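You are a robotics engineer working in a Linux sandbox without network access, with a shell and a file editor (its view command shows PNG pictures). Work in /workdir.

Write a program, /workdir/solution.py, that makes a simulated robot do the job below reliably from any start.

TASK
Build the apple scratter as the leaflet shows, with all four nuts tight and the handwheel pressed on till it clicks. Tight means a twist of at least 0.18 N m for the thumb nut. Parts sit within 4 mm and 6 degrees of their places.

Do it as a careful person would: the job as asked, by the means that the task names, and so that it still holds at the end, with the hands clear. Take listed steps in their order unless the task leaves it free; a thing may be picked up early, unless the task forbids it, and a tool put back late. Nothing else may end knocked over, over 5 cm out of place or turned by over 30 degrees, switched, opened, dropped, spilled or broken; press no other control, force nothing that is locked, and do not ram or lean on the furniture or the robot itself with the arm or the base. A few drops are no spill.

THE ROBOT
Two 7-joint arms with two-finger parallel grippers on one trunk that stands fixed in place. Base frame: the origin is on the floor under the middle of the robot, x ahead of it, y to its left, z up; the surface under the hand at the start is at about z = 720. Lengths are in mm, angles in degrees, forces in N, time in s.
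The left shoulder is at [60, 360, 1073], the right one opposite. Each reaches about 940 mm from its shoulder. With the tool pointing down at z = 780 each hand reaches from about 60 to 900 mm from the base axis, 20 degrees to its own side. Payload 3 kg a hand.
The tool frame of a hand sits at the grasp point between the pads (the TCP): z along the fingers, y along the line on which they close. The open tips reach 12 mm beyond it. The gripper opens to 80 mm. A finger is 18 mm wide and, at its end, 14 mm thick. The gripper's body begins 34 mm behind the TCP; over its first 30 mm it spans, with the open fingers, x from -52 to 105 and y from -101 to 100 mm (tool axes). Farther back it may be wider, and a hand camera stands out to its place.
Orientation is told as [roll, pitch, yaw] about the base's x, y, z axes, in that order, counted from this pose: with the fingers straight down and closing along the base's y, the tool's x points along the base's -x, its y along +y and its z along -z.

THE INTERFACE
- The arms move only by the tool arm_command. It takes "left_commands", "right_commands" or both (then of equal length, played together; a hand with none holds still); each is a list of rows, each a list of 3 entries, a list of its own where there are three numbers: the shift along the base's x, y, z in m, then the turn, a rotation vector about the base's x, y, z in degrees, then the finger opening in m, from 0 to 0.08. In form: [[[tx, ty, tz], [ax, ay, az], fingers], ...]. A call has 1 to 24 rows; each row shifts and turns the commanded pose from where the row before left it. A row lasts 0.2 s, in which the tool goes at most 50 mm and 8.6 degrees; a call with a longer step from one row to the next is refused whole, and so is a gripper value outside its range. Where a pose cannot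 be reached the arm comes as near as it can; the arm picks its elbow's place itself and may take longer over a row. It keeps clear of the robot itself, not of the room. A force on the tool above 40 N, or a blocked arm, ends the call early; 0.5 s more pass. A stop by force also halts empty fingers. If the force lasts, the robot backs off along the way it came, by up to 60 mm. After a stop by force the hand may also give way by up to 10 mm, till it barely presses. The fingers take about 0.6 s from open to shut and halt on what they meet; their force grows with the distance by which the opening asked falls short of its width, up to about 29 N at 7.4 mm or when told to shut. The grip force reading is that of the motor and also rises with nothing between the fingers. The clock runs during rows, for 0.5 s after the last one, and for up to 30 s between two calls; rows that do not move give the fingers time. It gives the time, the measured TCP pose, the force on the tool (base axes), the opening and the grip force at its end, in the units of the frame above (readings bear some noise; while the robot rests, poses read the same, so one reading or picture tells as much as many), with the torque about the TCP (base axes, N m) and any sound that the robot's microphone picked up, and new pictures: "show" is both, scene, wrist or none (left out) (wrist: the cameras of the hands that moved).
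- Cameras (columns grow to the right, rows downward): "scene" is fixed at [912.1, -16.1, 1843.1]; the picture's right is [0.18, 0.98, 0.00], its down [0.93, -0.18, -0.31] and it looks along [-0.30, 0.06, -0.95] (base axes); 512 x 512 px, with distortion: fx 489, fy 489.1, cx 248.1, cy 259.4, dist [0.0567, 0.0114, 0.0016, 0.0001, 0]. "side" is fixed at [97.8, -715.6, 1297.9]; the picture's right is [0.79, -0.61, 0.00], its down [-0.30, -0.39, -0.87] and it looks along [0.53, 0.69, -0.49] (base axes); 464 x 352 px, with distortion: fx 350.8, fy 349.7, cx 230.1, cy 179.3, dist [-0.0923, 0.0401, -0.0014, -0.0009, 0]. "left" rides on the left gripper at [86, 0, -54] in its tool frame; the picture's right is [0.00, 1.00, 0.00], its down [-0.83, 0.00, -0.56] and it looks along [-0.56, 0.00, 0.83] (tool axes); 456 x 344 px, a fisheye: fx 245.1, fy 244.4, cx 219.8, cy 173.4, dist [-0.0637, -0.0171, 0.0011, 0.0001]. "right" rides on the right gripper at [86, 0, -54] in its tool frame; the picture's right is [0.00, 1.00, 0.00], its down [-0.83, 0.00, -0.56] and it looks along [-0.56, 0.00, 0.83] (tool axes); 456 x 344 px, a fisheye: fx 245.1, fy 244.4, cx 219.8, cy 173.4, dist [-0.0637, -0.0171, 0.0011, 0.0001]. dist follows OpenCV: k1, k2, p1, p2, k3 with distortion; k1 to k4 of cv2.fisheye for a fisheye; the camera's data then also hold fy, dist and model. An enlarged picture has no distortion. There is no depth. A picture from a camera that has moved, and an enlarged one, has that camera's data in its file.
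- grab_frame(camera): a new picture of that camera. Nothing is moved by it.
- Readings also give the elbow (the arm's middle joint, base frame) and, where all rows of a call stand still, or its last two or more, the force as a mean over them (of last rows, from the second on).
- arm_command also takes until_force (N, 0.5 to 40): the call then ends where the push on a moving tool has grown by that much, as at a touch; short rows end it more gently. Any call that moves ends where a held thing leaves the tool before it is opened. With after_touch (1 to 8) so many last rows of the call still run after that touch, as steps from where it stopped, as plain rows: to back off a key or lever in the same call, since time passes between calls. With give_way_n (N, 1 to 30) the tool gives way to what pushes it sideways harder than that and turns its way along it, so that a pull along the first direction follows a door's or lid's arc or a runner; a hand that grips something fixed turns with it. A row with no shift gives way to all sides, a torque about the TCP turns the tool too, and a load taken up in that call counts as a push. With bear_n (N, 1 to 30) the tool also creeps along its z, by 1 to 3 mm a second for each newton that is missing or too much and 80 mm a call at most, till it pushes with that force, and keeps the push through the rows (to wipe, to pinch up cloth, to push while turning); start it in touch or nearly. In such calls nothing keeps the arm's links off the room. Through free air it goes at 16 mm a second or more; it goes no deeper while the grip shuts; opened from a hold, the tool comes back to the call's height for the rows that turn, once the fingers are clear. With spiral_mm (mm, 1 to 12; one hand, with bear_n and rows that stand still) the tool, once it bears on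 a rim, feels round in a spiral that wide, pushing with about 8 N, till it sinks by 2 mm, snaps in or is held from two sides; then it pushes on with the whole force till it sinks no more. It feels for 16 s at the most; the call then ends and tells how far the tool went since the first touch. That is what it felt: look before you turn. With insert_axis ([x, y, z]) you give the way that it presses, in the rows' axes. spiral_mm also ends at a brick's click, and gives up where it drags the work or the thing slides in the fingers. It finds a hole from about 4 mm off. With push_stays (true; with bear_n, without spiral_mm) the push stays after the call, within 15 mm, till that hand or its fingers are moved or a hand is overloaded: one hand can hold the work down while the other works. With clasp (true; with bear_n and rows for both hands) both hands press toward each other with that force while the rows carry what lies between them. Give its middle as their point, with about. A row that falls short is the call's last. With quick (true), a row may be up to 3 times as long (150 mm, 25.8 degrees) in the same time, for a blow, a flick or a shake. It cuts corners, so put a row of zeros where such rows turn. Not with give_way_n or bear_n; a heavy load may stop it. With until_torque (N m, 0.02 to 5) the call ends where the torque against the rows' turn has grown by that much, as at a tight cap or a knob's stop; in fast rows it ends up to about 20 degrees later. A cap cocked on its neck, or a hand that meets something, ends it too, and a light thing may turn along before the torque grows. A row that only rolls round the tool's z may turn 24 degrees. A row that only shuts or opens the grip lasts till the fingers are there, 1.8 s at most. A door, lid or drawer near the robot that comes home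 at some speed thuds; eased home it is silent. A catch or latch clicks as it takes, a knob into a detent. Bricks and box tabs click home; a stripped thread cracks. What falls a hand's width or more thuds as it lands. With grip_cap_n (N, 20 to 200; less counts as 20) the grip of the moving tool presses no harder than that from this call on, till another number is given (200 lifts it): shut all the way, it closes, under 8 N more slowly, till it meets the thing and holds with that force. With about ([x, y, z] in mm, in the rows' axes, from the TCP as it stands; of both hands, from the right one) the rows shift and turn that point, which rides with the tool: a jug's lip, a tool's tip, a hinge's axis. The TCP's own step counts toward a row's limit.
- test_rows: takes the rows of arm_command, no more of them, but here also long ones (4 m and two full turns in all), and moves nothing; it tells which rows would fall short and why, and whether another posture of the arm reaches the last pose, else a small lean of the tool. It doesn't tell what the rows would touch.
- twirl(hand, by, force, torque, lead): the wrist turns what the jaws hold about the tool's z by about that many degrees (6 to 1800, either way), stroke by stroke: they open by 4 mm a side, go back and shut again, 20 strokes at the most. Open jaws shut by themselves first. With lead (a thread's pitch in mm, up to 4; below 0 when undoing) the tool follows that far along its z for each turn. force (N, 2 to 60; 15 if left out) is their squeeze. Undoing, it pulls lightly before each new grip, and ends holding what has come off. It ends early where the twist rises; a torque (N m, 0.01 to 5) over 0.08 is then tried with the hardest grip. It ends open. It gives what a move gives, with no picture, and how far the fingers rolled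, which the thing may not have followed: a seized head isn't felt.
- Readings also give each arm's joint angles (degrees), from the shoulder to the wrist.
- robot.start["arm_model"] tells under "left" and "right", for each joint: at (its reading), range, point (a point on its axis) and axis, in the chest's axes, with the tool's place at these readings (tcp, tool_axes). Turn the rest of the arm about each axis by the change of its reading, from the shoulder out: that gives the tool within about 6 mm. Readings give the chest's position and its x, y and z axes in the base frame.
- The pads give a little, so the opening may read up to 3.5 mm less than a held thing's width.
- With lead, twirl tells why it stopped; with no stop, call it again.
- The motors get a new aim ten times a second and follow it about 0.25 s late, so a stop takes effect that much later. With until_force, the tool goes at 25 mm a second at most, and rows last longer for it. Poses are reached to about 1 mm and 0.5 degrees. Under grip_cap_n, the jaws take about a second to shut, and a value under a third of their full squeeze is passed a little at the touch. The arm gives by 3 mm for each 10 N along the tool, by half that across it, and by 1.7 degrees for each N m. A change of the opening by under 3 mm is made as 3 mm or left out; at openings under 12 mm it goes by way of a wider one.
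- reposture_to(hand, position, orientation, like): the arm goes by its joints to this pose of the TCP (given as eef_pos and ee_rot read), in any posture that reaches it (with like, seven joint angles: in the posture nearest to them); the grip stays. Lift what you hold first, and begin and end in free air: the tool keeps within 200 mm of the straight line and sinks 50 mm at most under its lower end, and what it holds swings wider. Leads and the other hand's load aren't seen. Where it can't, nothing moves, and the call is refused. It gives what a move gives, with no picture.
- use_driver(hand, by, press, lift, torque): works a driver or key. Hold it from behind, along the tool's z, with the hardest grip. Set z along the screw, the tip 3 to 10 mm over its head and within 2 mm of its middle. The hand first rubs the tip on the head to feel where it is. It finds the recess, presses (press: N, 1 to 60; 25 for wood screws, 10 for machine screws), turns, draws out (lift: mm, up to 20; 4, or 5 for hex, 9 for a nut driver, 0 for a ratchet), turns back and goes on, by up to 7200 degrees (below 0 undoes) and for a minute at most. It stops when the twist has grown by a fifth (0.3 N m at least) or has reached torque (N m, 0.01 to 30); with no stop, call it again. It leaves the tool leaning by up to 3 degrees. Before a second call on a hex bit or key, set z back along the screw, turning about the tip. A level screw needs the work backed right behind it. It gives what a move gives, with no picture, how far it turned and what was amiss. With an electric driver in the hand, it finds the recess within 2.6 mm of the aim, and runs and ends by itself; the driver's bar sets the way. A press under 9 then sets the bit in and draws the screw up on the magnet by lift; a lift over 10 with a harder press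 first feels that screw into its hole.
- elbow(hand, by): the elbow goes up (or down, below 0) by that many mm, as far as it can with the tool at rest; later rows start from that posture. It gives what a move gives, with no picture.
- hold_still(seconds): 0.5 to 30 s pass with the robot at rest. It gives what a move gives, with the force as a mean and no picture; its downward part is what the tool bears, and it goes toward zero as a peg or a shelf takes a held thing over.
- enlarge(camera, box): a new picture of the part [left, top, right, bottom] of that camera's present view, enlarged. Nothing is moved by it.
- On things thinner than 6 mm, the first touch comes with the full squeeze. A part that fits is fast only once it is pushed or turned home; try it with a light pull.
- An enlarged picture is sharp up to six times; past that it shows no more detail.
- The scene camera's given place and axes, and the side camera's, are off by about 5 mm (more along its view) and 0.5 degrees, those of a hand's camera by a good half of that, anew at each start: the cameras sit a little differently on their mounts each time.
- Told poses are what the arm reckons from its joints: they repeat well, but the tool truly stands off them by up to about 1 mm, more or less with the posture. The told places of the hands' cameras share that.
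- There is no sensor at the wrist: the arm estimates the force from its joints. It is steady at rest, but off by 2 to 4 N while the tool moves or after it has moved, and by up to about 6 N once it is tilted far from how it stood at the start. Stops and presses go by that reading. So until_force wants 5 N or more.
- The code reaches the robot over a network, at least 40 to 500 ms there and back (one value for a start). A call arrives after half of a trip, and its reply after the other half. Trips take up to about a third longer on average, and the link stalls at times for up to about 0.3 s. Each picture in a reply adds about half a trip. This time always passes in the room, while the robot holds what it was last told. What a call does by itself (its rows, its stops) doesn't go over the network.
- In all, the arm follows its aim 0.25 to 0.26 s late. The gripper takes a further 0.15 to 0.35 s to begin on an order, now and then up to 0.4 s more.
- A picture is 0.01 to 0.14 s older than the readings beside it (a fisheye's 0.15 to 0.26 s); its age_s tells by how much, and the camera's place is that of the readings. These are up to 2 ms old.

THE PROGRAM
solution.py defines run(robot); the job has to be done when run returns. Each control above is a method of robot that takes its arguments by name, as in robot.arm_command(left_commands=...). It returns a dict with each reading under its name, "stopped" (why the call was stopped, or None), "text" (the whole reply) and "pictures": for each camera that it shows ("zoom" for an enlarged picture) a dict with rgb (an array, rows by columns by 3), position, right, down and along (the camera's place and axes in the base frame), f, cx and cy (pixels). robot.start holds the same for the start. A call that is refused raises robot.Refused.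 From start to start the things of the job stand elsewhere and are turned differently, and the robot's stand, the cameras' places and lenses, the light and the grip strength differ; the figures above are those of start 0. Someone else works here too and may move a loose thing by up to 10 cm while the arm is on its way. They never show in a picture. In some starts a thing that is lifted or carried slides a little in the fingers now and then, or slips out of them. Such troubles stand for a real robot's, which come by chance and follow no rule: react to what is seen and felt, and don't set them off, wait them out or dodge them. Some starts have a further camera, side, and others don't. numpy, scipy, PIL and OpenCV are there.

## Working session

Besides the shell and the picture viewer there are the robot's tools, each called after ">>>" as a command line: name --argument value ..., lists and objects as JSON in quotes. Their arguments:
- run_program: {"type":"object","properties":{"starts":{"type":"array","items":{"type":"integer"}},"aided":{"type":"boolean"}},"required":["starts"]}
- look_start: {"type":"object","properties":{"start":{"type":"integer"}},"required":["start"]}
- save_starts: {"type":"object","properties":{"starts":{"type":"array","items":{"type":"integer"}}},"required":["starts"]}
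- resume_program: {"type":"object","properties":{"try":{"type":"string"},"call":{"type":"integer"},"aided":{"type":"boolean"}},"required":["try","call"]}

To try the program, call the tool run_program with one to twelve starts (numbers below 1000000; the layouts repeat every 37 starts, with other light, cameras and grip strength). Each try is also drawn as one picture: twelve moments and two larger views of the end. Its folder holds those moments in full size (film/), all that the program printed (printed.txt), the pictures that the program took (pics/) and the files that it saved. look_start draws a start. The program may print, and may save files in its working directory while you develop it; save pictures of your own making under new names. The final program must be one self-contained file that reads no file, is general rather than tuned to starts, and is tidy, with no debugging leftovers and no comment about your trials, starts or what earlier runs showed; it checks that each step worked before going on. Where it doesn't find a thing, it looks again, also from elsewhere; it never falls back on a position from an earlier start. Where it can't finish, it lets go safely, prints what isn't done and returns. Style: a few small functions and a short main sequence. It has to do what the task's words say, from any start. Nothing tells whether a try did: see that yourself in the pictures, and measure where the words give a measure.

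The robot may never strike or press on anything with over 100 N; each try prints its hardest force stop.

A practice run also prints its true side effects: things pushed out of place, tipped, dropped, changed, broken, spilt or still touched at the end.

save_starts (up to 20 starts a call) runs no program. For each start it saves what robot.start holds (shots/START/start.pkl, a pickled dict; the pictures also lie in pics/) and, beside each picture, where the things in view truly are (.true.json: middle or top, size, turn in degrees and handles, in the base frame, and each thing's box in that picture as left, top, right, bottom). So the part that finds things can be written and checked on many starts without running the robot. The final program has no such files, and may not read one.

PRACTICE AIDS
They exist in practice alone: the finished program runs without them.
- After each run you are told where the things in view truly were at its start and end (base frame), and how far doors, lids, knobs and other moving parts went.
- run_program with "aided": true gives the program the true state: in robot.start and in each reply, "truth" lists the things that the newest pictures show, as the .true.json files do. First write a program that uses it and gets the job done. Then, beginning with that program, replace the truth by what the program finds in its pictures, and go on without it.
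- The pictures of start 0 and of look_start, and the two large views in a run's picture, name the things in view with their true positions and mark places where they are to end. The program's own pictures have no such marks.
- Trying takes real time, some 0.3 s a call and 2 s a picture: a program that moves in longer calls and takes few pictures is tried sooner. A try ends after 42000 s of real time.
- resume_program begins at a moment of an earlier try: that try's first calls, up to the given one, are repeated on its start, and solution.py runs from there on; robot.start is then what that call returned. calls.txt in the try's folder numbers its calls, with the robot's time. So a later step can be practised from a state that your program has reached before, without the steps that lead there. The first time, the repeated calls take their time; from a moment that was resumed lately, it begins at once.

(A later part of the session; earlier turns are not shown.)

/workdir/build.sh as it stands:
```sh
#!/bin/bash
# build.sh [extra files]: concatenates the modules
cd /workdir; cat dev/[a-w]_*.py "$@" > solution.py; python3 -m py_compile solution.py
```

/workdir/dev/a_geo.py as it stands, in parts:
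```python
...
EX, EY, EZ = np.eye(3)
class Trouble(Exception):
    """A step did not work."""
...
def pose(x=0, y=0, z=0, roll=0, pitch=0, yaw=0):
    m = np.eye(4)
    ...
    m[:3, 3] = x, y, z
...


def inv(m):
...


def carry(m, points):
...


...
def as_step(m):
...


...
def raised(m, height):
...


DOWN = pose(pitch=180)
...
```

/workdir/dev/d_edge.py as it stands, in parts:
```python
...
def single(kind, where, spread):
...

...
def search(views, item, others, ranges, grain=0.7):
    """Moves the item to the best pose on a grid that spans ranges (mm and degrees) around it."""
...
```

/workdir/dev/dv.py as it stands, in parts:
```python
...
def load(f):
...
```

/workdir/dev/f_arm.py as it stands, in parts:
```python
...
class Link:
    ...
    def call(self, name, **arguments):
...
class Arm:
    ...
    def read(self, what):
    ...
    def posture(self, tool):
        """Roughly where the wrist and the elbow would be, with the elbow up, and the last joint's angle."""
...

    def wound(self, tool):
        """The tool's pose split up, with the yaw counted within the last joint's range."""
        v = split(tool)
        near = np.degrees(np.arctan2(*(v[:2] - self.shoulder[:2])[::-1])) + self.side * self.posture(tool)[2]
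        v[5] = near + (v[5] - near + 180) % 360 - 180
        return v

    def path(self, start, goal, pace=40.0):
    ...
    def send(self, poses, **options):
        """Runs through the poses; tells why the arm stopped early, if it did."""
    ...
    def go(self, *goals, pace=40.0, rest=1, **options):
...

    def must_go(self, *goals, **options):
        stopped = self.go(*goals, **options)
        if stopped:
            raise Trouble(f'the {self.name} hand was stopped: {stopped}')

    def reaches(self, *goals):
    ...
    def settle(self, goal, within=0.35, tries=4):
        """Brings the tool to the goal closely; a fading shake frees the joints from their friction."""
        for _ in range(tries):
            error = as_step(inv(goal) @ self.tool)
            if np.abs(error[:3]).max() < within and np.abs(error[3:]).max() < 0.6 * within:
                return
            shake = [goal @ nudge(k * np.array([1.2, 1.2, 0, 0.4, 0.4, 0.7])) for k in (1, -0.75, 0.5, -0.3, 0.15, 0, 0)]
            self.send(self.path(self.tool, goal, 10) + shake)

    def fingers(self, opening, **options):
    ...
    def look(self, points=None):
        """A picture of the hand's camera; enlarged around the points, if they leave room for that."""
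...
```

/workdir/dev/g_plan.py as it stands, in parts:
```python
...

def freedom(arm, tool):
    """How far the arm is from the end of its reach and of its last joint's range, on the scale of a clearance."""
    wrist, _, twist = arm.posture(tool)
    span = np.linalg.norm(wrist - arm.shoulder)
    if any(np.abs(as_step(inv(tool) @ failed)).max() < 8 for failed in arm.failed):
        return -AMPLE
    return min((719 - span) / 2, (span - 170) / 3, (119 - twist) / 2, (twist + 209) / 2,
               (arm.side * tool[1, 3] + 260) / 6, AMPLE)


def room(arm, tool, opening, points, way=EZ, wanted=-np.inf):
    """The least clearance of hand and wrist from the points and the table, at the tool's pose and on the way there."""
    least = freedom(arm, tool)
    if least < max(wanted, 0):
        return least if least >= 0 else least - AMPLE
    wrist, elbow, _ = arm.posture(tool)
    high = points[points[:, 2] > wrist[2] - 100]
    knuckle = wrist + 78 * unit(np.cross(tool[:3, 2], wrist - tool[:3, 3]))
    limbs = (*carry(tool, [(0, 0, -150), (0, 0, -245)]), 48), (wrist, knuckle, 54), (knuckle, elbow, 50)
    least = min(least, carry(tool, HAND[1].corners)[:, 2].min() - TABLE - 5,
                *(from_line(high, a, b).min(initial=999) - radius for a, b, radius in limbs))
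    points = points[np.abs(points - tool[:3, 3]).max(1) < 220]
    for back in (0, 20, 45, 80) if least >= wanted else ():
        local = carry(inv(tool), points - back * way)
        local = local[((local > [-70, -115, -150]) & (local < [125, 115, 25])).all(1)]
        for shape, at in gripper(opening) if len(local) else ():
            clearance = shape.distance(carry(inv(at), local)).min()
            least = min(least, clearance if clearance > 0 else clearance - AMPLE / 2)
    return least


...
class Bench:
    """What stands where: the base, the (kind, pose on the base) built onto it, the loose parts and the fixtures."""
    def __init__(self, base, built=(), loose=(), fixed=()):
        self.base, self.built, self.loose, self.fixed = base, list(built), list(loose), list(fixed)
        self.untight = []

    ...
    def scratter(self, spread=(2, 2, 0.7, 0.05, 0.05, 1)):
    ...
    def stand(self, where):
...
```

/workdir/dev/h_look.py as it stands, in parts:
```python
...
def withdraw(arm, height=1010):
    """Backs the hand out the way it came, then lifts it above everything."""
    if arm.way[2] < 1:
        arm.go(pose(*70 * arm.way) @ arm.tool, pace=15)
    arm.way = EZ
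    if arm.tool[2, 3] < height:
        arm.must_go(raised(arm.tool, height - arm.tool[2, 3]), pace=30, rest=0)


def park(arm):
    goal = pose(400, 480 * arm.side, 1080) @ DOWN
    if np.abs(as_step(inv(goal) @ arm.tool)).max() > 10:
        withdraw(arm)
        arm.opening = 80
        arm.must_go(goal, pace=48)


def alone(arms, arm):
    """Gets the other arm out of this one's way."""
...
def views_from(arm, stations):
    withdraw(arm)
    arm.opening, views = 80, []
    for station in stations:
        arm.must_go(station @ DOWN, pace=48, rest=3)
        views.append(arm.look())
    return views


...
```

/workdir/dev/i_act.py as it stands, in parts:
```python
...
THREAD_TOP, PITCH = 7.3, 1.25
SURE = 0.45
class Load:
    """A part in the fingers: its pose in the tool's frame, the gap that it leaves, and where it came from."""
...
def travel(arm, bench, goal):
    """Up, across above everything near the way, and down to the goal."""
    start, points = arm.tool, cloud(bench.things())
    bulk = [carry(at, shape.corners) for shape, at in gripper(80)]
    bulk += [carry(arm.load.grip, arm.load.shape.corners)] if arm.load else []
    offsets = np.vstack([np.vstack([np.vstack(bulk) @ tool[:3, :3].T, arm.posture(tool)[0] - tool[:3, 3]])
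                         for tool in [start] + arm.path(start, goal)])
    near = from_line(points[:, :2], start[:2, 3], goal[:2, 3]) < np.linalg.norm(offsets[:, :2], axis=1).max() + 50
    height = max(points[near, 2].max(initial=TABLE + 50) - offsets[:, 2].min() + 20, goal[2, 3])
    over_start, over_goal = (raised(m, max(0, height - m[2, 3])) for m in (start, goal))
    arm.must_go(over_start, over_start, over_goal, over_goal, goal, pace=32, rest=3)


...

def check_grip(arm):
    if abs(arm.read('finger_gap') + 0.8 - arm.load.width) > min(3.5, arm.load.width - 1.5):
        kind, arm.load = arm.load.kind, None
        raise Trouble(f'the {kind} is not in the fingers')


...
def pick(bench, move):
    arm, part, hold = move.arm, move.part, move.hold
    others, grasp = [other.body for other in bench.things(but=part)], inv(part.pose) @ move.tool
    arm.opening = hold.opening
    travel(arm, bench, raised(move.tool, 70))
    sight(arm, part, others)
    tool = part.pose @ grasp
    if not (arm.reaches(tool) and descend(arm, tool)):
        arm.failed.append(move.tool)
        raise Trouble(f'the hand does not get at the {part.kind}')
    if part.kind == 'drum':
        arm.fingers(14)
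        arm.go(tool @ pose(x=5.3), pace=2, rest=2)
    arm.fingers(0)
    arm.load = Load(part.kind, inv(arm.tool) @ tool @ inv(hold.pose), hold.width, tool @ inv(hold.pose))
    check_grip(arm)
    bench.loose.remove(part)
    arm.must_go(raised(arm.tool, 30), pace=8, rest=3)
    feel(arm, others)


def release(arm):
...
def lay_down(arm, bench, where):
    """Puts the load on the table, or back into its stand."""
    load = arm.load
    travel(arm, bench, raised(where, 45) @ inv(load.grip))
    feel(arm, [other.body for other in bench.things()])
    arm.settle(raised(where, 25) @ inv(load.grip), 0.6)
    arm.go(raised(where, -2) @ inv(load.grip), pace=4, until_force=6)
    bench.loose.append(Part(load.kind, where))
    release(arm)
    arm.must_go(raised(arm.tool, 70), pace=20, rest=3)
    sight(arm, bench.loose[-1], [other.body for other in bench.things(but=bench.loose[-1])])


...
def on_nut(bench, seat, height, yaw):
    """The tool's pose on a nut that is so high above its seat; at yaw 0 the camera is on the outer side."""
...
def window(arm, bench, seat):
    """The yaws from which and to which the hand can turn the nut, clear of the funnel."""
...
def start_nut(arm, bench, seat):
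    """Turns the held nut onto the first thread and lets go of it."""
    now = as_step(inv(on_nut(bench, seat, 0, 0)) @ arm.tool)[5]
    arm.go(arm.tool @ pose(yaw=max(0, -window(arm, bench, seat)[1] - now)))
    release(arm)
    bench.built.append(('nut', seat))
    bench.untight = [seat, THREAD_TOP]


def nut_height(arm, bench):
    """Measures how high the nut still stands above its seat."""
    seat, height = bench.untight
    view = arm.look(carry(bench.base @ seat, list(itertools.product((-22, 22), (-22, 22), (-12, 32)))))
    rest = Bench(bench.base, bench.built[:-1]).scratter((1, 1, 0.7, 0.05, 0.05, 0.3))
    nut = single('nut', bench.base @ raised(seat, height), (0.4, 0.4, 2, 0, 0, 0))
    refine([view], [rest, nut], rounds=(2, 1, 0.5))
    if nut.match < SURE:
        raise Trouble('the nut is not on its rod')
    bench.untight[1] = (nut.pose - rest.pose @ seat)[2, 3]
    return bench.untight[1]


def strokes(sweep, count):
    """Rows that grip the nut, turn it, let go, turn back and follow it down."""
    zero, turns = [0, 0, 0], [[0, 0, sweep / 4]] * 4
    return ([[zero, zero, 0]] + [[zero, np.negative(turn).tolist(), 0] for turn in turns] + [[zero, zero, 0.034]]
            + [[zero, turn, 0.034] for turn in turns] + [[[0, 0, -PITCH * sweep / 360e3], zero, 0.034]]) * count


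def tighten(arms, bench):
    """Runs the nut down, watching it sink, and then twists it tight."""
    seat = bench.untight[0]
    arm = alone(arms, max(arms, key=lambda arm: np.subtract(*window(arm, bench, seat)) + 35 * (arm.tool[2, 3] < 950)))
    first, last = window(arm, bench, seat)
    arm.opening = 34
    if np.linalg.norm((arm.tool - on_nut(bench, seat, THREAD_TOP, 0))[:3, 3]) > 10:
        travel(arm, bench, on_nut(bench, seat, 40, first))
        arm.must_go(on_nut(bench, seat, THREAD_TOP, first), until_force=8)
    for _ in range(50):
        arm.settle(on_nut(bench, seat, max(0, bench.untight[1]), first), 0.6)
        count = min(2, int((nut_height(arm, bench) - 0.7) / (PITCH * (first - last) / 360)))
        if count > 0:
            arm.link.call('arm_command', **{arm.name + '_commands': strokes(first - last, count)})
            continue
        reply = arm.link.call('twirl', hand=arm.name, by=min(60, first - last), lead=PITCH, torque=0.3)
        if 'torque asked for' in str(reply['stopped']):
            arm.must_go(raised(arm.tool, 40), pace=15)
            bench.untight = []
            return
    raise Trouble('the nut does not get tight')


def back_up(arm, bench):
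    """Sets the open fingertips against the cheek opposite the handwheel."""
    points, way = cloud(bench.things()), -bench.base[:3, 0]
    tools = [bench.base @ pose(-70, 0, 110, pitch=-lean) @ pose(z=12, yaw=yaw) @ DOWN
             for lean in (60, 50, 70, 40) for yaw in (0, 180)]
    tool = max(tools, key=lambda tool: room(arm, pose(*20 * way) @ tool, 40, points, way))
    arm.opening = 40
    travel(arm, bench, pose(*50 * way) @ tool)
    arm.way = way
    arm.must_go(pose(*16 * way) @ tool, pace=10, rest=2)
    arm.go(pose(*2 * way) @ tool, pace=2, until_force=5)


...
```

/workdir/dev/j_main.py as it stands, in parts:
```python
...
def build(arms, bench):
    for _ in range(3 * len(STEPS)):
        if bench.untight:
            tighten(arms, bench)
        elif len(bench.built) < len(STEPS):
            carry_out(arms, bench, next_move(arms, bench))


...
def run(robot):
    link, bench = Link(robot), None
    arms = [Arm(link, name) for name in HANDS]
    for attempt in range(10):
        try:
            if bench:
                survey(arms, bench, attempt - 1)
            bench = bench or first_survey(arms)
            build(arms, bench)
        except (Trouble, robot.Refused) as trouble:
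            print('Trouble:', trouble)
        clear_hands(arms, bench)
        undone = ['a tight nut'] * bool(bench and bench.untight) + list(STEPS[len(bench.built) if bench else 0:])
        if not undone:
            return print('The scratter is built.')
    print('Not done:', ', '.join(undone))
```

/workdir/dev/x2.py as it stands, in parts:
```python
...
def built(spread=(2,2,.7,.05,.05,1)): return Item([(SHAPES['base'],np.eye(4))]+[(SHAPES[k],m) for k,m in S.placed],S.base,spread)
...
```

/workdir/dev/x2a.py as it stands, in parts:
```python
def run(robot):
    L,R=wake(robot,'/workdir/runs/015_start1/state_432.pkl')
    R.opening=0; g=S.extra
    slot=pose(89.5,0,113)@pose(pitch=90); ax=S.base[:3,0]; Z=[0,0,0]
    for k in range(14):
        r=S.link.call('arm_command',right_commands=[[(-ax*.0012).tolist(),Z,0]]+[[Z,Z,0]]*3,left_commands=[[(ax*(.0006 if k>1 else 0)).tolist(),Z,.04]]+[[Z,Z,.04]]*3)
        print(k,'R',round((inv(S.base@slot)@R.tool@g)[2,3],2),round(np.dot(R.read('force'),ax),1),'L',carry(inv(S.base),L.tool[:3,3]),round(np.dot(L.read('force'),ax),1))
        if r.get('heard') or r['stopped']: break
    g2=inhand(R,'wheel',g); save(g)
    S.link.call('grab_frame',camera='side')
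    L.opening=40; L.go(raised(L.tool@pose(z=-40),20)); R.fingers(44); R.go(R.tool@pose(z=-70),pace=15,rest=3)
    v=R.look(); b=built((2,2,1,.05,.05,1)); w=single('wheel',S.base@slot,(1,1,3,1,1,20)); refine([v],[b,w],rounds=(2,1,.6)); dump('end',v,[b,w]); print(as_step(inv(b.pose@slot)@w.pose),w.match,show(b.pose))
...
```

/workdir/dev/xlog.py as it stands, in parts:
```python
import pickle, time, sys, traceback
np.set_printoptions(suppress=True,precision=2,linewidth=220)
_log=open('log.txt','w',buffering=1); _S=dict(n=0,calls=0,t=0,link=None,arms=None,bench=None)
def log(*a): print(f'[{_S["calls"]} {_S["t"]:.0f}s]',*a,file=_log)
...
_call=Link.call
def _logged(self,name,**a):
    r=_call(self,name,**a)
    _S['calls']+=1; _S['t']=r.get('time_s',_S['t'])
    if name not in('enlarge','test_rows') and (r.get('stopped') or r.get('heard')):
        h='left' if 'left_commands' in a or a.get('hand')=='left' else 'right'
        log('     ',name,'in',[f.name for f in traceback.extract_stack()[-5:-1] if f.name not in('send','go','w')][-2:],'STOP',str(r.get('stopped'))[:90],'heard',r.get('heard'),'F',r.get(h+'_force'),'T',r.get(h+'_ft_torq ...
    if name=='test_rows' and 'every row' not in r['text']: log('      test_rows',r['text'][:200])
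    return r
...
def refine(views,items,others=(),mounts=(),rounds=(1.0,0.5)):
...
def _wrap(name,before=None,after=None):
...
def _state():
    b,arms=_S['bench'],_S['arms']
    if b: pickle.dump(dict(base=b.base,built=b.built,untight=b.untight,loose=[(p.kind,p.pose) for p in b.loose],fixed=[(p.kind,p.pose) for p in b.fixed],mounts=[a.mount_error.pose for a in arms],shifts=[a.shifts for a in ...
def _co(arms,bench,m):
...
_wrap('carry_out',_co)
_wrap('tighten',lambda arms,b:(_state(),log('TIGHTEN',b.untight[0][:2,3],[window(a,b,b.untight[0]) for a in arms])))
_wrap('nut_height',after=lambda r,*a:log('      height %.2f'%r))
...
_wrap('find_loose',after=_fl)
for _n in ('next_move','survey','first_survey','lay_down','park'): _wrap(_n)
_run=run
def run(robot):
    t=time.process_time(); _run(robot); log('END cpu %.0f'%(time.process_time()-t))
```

View /tmp/a.png

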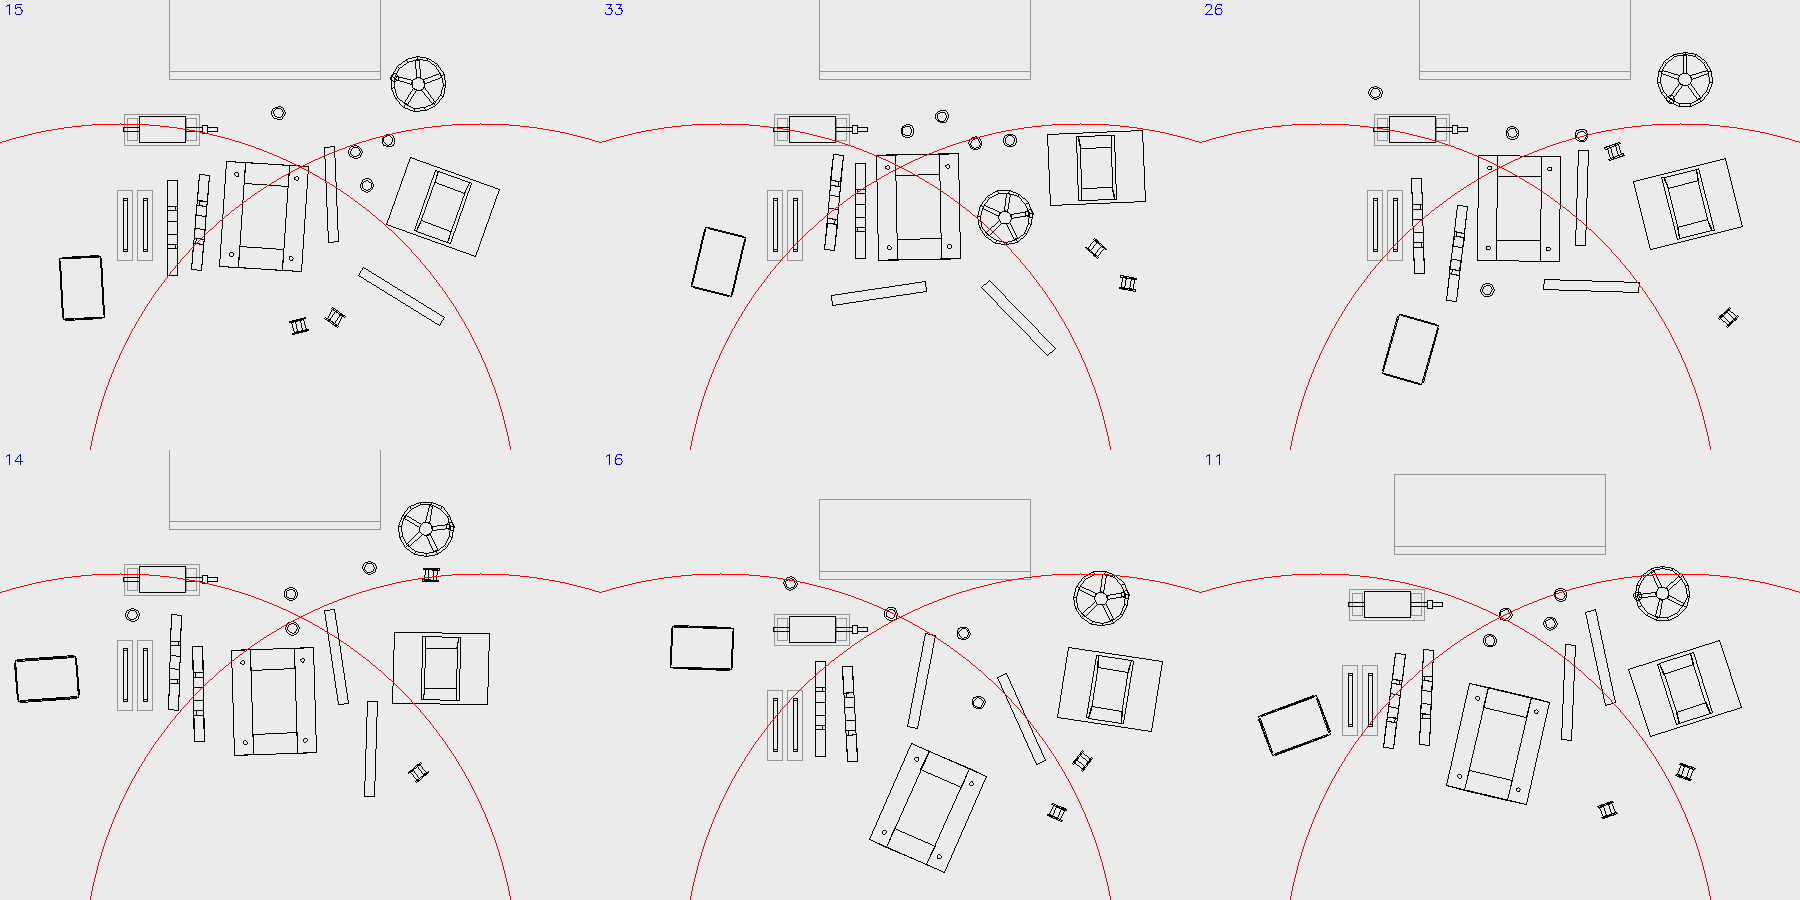

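```bash
cd /workdir; cp -r dev /tmp/dev_v1; python3 - <<'E'
import re
def sub(f,a,b,n=1):
    s=open(f).read(); assert s.count(a)>=1,(f,a); open(f,'w').write(s.replace(a,b) if n==0 else s.replace(a,b,n))
f='dev/f_arm.py'
sub(f,'''    def wound(self, tool):''','''    def bearing(self, point):
        return np.degrees(np.arctan2(*(point[:2] - self.shoulder[:2])[::-1]))

    def over(self, tool, height):
        """The pose raised to at least that height, and shifted where the wrist would be too near or too far."""
        tool = raised(tool, max(0, height - tool[2, 3]))
        *out, up = self.posture(tool)[0] - self.shoulder
        radius = np.linalg.norm(out)
        return pose(*(np.clip(radius, 270, np.sqrt(712 ** 2 - up ** 2)) / radius - 1) * np.array(out)) @ tool

    def straighten(self):
        """Brings the elbow back over the arm; it drifts aside as the tool is led about."""
        for _ in range(3):
            like, (wrist, _, twist) = list(self.read('joint angles')), self.posture(self.tool)
            if abs(like[2]) < 6:
                return
            like[0], like[2], like[6] = float(-self.side * self.bearing(wrist)), 0, float(twist)
            with contextlib.suppress(self.link.robot.Refused):
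                self.link.call('reposture_to', hand=self.name, position=self.read('eef_pos'),
                               orientation=self.read('ee_rot'), like=like)

    def wound(self, tool):''')
sub(f,"near = np.degrees(np.arctan2(*(v[:2] - self.shoulder[:2])[::-1])) + self.side","near = self.bearing(v) + self.side")
sub(f,'''    def must_go(self, *goals, **options):
        stopped = self.go(*goals, **options)
        if stopped:
            raise Trouble(f'the {self.name} hand was stopped: {stopped}')
''','''    def off(self, goal):
        return np.abs(as_step(inv(goal) @ self.tool)).max()

    def must_go(self, *goals, within=4, **options):
        for route in (goals, goals[-1:]):
            stopped = self.go(*route, **options)
            if stopped:
                raise Trouble(f'the {self.name} hand was stopped: {stopped}')
            if self.off(goals[-1]) < within:
                return
        raise Trouble(f'the {self.name} hand falls short')
''')
sub(f,'''            self.send(self.path(self.tool, goal, 10) + shake)
''','''            if self.send(self.path(self.tool, goal, 10) + shake):
                break
        if self.off(goal) > 1.5:
            raise Trouble(f'the {self.name} hand falls short')
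''')
f='dev/g_plan.py'
sub(f,"def freedom(arm, tool):","def freedom(arm, tool, way=EZ):")
sub(f,"    span = np.linalg.norm(wrist - arm.shoulder)\n","    far, near = (np.linalg.norm(wrist + back * way - arm.shoulder) for back in (0, 75))\n")
sub(f,"min((719 - span) / 2, (span - 170) / 3,","min((719 - far) / 2, (near - 218) / 2,")
sub(f,"least = freedom(arm, tool)\n","least = freedom(arm, tool, way)\n")
f='dev/h_look.py'
sub(f,"arm.must_go(raised(arm.tool, height - arm.tool[2, 3]), pace=30, rest=0)","arm.must_go(arm.over(arm.tool, height), within=25, pace=30, rest=0)")
sub(f,'''    if np.abs(as_step(inv(goal) @ arm.tool)).max() > 10:
        withdraw(arm)
        arm.opening = 80
        arm.must_go(goal, pace=48)
''','''    if arm.off(goal) > 10:
        withdraw(arm)
        arm.opening = 80
        arm.must_go(goal, within=10, pace=48)
        arm.straighten()
''')
sub(f,'''        arm.must_go(station @ DOWN, pace=48, rest=3)
        views.append(arm.look())
''','''        arm.must_go(arm.over(station @ DOWN, 0), within=40, pace=48, rest=3)
        views.append(arm.look())
        arm.straighten()
''')
f='dev/i_act.py'
sub(f,'''    over_start, over_goal = (raised(m, max(0, height - m[2, 3])) for m in (start, goal))
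    arm.must_go(over_start, over_start, over_goal, over_goal, goal, pace=32, rest=3)
''','''    over_start, over_goal = arm.over(start, height), arm.over(goal, height)
    arm.must_go(over_start, over_start, over_goal, within=25, pace=32, rest=0)
    arm.straighten()
    arm.must_go(goal, pace=32, rest=3)
''')
sub(f,'''    arm.load = Load(part.kind, inv(arm.tool) @ tool @ inv(hold.pose), hold.width, tool @ inv(hold.pose))
    check_grip(arm)
''','''    arm.load = Load(part.kind, inv(arm.tool) @ tool @ inv(hold.pose), hold.width, tool @ inv(hold.pose))
    if not holding(arm):
        arm.fingers(hold.opening)
    check_grip(arm)
''')
sub(f,'''def check_grip(arm):
    if abs(arm.read('finger_gap') + 0.8 - arm.load.width) > min(3.5, arm.load.width - 1.5):
''','''def holding(arm):
    return arm.opening == 0 and abs(arm.read('finger_gap') + 0.8 - arm.load.width) < min(3.5, arm.load.width - 1.5)


def check_grip(arm):
    if not holding(arm):
''')
sub(f,'''    arm.go(raised(where, -2) @ inv(load.grip), pace=4, until_force=6)
''','''    if not arm.go(raised(where, 4) @ inv(load.grip), pace=4, rest=0, until_force=6):
        arm.go(raised(where, -2) @ inv(load.grip), pace=1, until_force=6)
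''')
s=open(f).read()
a=s.index('def nut_height'); b=s.index('def strokes')
s=s[:a]+'''def nut_height(arm, bench):
    """Measures how high the nut still stands above its seat."""
    seat, height = bench.untight
    view = arm.look(carry(bench.base @ seat, list(itertools.product((-26, 26), (-26, 26), (-16, 32)))))
    rest = Bench(bench.base, bench.built[:-1]).scratter((1.5, 1.5, 0.5, 0.05, 0.05, 0.3))
    nut = single('nut', bench.base @ raised(seat, height), (0.4, 0.4, 2, 0, 0, 0))
    refine([view], [rest], nut.bodies, rounds=(2, 1, 0.5))
    nut.pose = nut.guess = rest.pose @ raised(seat, height)
    search([view], nut, rest.bodies, np.array([0.7, 0.7, 4, 0, 0, 0]), 0.5)
    refine([view], [nut], rest.bodies, rounds=(1, 0.5))
    if nut.match < SURE:
        raise Trouble('the nut is not on its rod')
    return (nut.pose - rest.pose @ seat)[2, 3]


'''+s[b:]
a=s.index('    for _ in range(50):'); b=s.index("        reply = arm.link.call('twirl'")
s=s[:a]+'''    sink = PITCH * (first - last) / 360
    for _ in range(40):
        arm.settle(on_nut(bench, seat, bench.untight[1], first), 0.6)
        bench.untight[1] = max(bench.untight[1], nut_height(arm, bench) - 1)
        count = min(4, int((bench.untight[1] - 0.5) / sink))
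        for left in range(count, 0, -2):
            arm.link.call('arm_command', **{arm.name + '_commands': strokes(first - last, min(2, left))})
        bench.untight[1] -= count * sink
        if count:
            continue
'''+s[b:]
sub_='''    arm.go(arm.tool @ pose(yaw=max(0, -window(arm, bench, seat)[1] - now)))
    release(arm)
    bench.built.append(('nut', seat))
    bench.untight = [seat, THREAD_TOP]
'''
assert sub_ in s
s=s.replace(sub_,'''    turn = max(0, -window(arm, bench, seat)[1] - now)
    arm.go(arm.tool @ pose(yaw=turn))
    release(arm)
    bench.built.append(('nut', seat))
    bench.untight = [seat, THREAD_TOP - PITCH * turn / 360]
''')
open(f,'w').write(s)
f='dev/j_main.py'
sub(f,'range(10)','range(14)')
f='dev/xlog.py'
sub(f,"str(r.get('stopped'))[:90]","str(r.get('stopped'))[:160]")
sub(f,"for _n in ('next_move'","_wrap('travel',after=lambda r,arm,b,g:log('      joints',np.round(arm.read('joint angles'))))\nfor _n in ('next_move'")
sub(f,"np.set_printoptions(","import warnings; warnings.simplefilter('ignore')\nnp.set_printoptions(")
sub(f,"    r=_call(self,name,**a)\n","    try: r=_call(self,name,**a)\n    except self.robot.Refused as e: log('REFUSED',name,str(e)[:200]); raise\n")
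sub(f,"    t=time.process_time(); _run(robot); log(","    t=time.process_time()\n    try: _run(robot)\n    except Exception: log('CRASH',traceback.format_exc()); raise\n    log(")
E
grep -n "np.abs(as_step" dev/[f-j]_*.py; ./build.sh dev/xlog.py; (python3 /tmp/p6.py 8 20 21 27 24 29 16 > /tmp/p6a.txt & python3 /tmp/p6.py 32 22 4 7 13 18 23 25 > /tmp/p6b.txt; wait); cat /tmp/p6a.txt /tmp/p6b.txt
```

```text
dev/f_arm.py:115:        return np.abs(as_step(inv(goal) @ self.tool)).max()
dev/g_plan.py:76:    if any(np.abs(as_step(inv(tool) @ failed)).max() < 8 for failed in arm.failed):
dev/i_act.py:67:    return np.abs(as_step(shift)).max()
8  n n n b w b 40s/5
20  c n b n 32s/4
21  n n r n 34s/3
27  b r n b 25s/2
24  r 30s/2
29  n r r 47s/7
16  15s/1
32  b r 30s/2
22  n n n 28s/2
4  n n n b 42s/3
7  n n b 48s/5
13  n w 26s/2
18  n n n w n b 39s/4
23  n n w n @0[nut(817,-13)r 2.9 l15 o c] 47s/5
25  n r n n n 44s/4
```

```bash
cd /workdir; python3 - <<'E'
f='dev/i_act.py'
s=open(f).read()
a=s.index('def nut_height'); b=s.index('def back_up')
s=s[:a]+'''def nut_height(arm, bench, seat, expected):
    """Measures where the scratter stands, and how high the nut stands above its seat."""
    view = arm.look(carry(bench.base @ seat, list(itertools.product((-26, 26), (-26, 26), (-16, 32)))))
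    rest = Bench(bench.base, bench.built[:-1]).scratter((1.5, 1.5, 0.5, 0.05, 0.05, 0.3))
    nut = single('nut', bench.base @ raised(seat, expected), (0.4, 0.4, 2, 0, 0, 0))
    refine([view], [rest], nut.bodies, rounds=(2, 1, 0.5))
    nut.pose = rest.pose @ raised(seat, expected)
    search([view], nut, rest.bodies, np.array([0.5, 0.5, 4, 0, 0, 0]), 0.5)
    nut.guess = nut.pose
    refine([view], [nut], rest.bodies)
    if nut.match < SURE:
        raise Trouble('the nut is not on its rod')
    bench.stand(rest.pose)
    return (nut.pose - rest.pose @ seat)[2, 3]


def strokes(sweep):
    """Rows that grip the nut, turn it, let go, turn back and follow it down."""
    zero, turns = [0, 0, 0], [[0, 0, sweep / 4]] * 4
    return ([[zero, zero, 0]] + [[zero, np.negative(turn).tolist(), 0] for turn in turns] + [[zero, zero, 0.034]]
            + [[zero, turn, 0.034] for turn in turns] + [[[0, 0, -PITCH * sweep / 360e3], zero, 0.034]])


def run_down(arm, bench, seat, first, last):
    """Turns the nut down by quick strokes till it is nearly home."""
    for turn in itertools.count():
        arm.settle(on_nut(bench, seat, bench.thread, first), 1.0)
        if turn % 4 == 0:
            nut_height(arm, bench, seat, bench.thread)
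        count = min(2, int((bench.thread - 0.4) / (PITCH * (first - last) / 360)))
        if count < 1:
            return
        arm.link.call('arm_command', **{arm.name + '_commands': strokes(first - last) * count})
        bench.thread -= count * PITCH * (first - last) / 360


def tighten(arms, bench):
    """Runs the last nut down, twists it tight and looks whether it is home."""
    seat = bench.built[-1][1]
    arm = alone(arms, max(arms, key=lambda arm: np.subtract(*window(arm, bench, seat)) + 35 * (arm.tool[2, 3] < 950)))
    first, last = window(arm, bench, seat)
    arm.opening = 34
    if np.linalg.norm((arm.tool - on_nut(bench, seat, bench.thread, 0))[:3, 3]) > 10:
        travel(arm, bench, on_nut(bench, seat, 40, first))
        arm.must_go(on_nut(bench, seat, bench.thread, first), until_force=8)
    run_down(arm, bench, seat, first, last)
    for _ in range(40):
        reply = arm.link.call('twirl', hand=arm.name, by=min(60, first - last), lead=PITCH, torque=0.3)
        arm.settle(on_nut(bench, seat, 0, first), 1.0)
        if 'torque asked for' in str(reply['stopped']) and nut_height(arm, bench, seat, 0) < 2:
            arm.must_go(raised(arm.tool, 40), pace=15)
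            bench.thread = None
            return
    raise Trouble('the nut does not get tight')


'''+s[b:]
s=s.replace("bench.untight = [seat, THREAD_TOP - PITCH * turn / 360]","bench.thread = THREAD_TOP - PITCH * turn / 360")
open(f,'w').write(s)
def sub(f,a,b):
    s=open(f).read(); assert a in s,(f,a); open(f,'w').write(s.replace(a,b))
sub('dev/g_plan.py',"self.untight = []","self.thread = None  # how far the last nut has yet to go, till it is tight")
sub('dev/j_main.py',"if bench.untight:","if bench.thread is not None:")
sub('dev/j_main.py',"bool(bench and bench.untight)","bool(bench and bench.thread is not None)")
sub('dev/xlog.py',"untight=b.untight","thread=b.thread")
sub('dev/xlog.py',"b.untight[0]","b.built[-1][1]")
E
./build.sh dev/xlog.py
```

```text
(no output)
```

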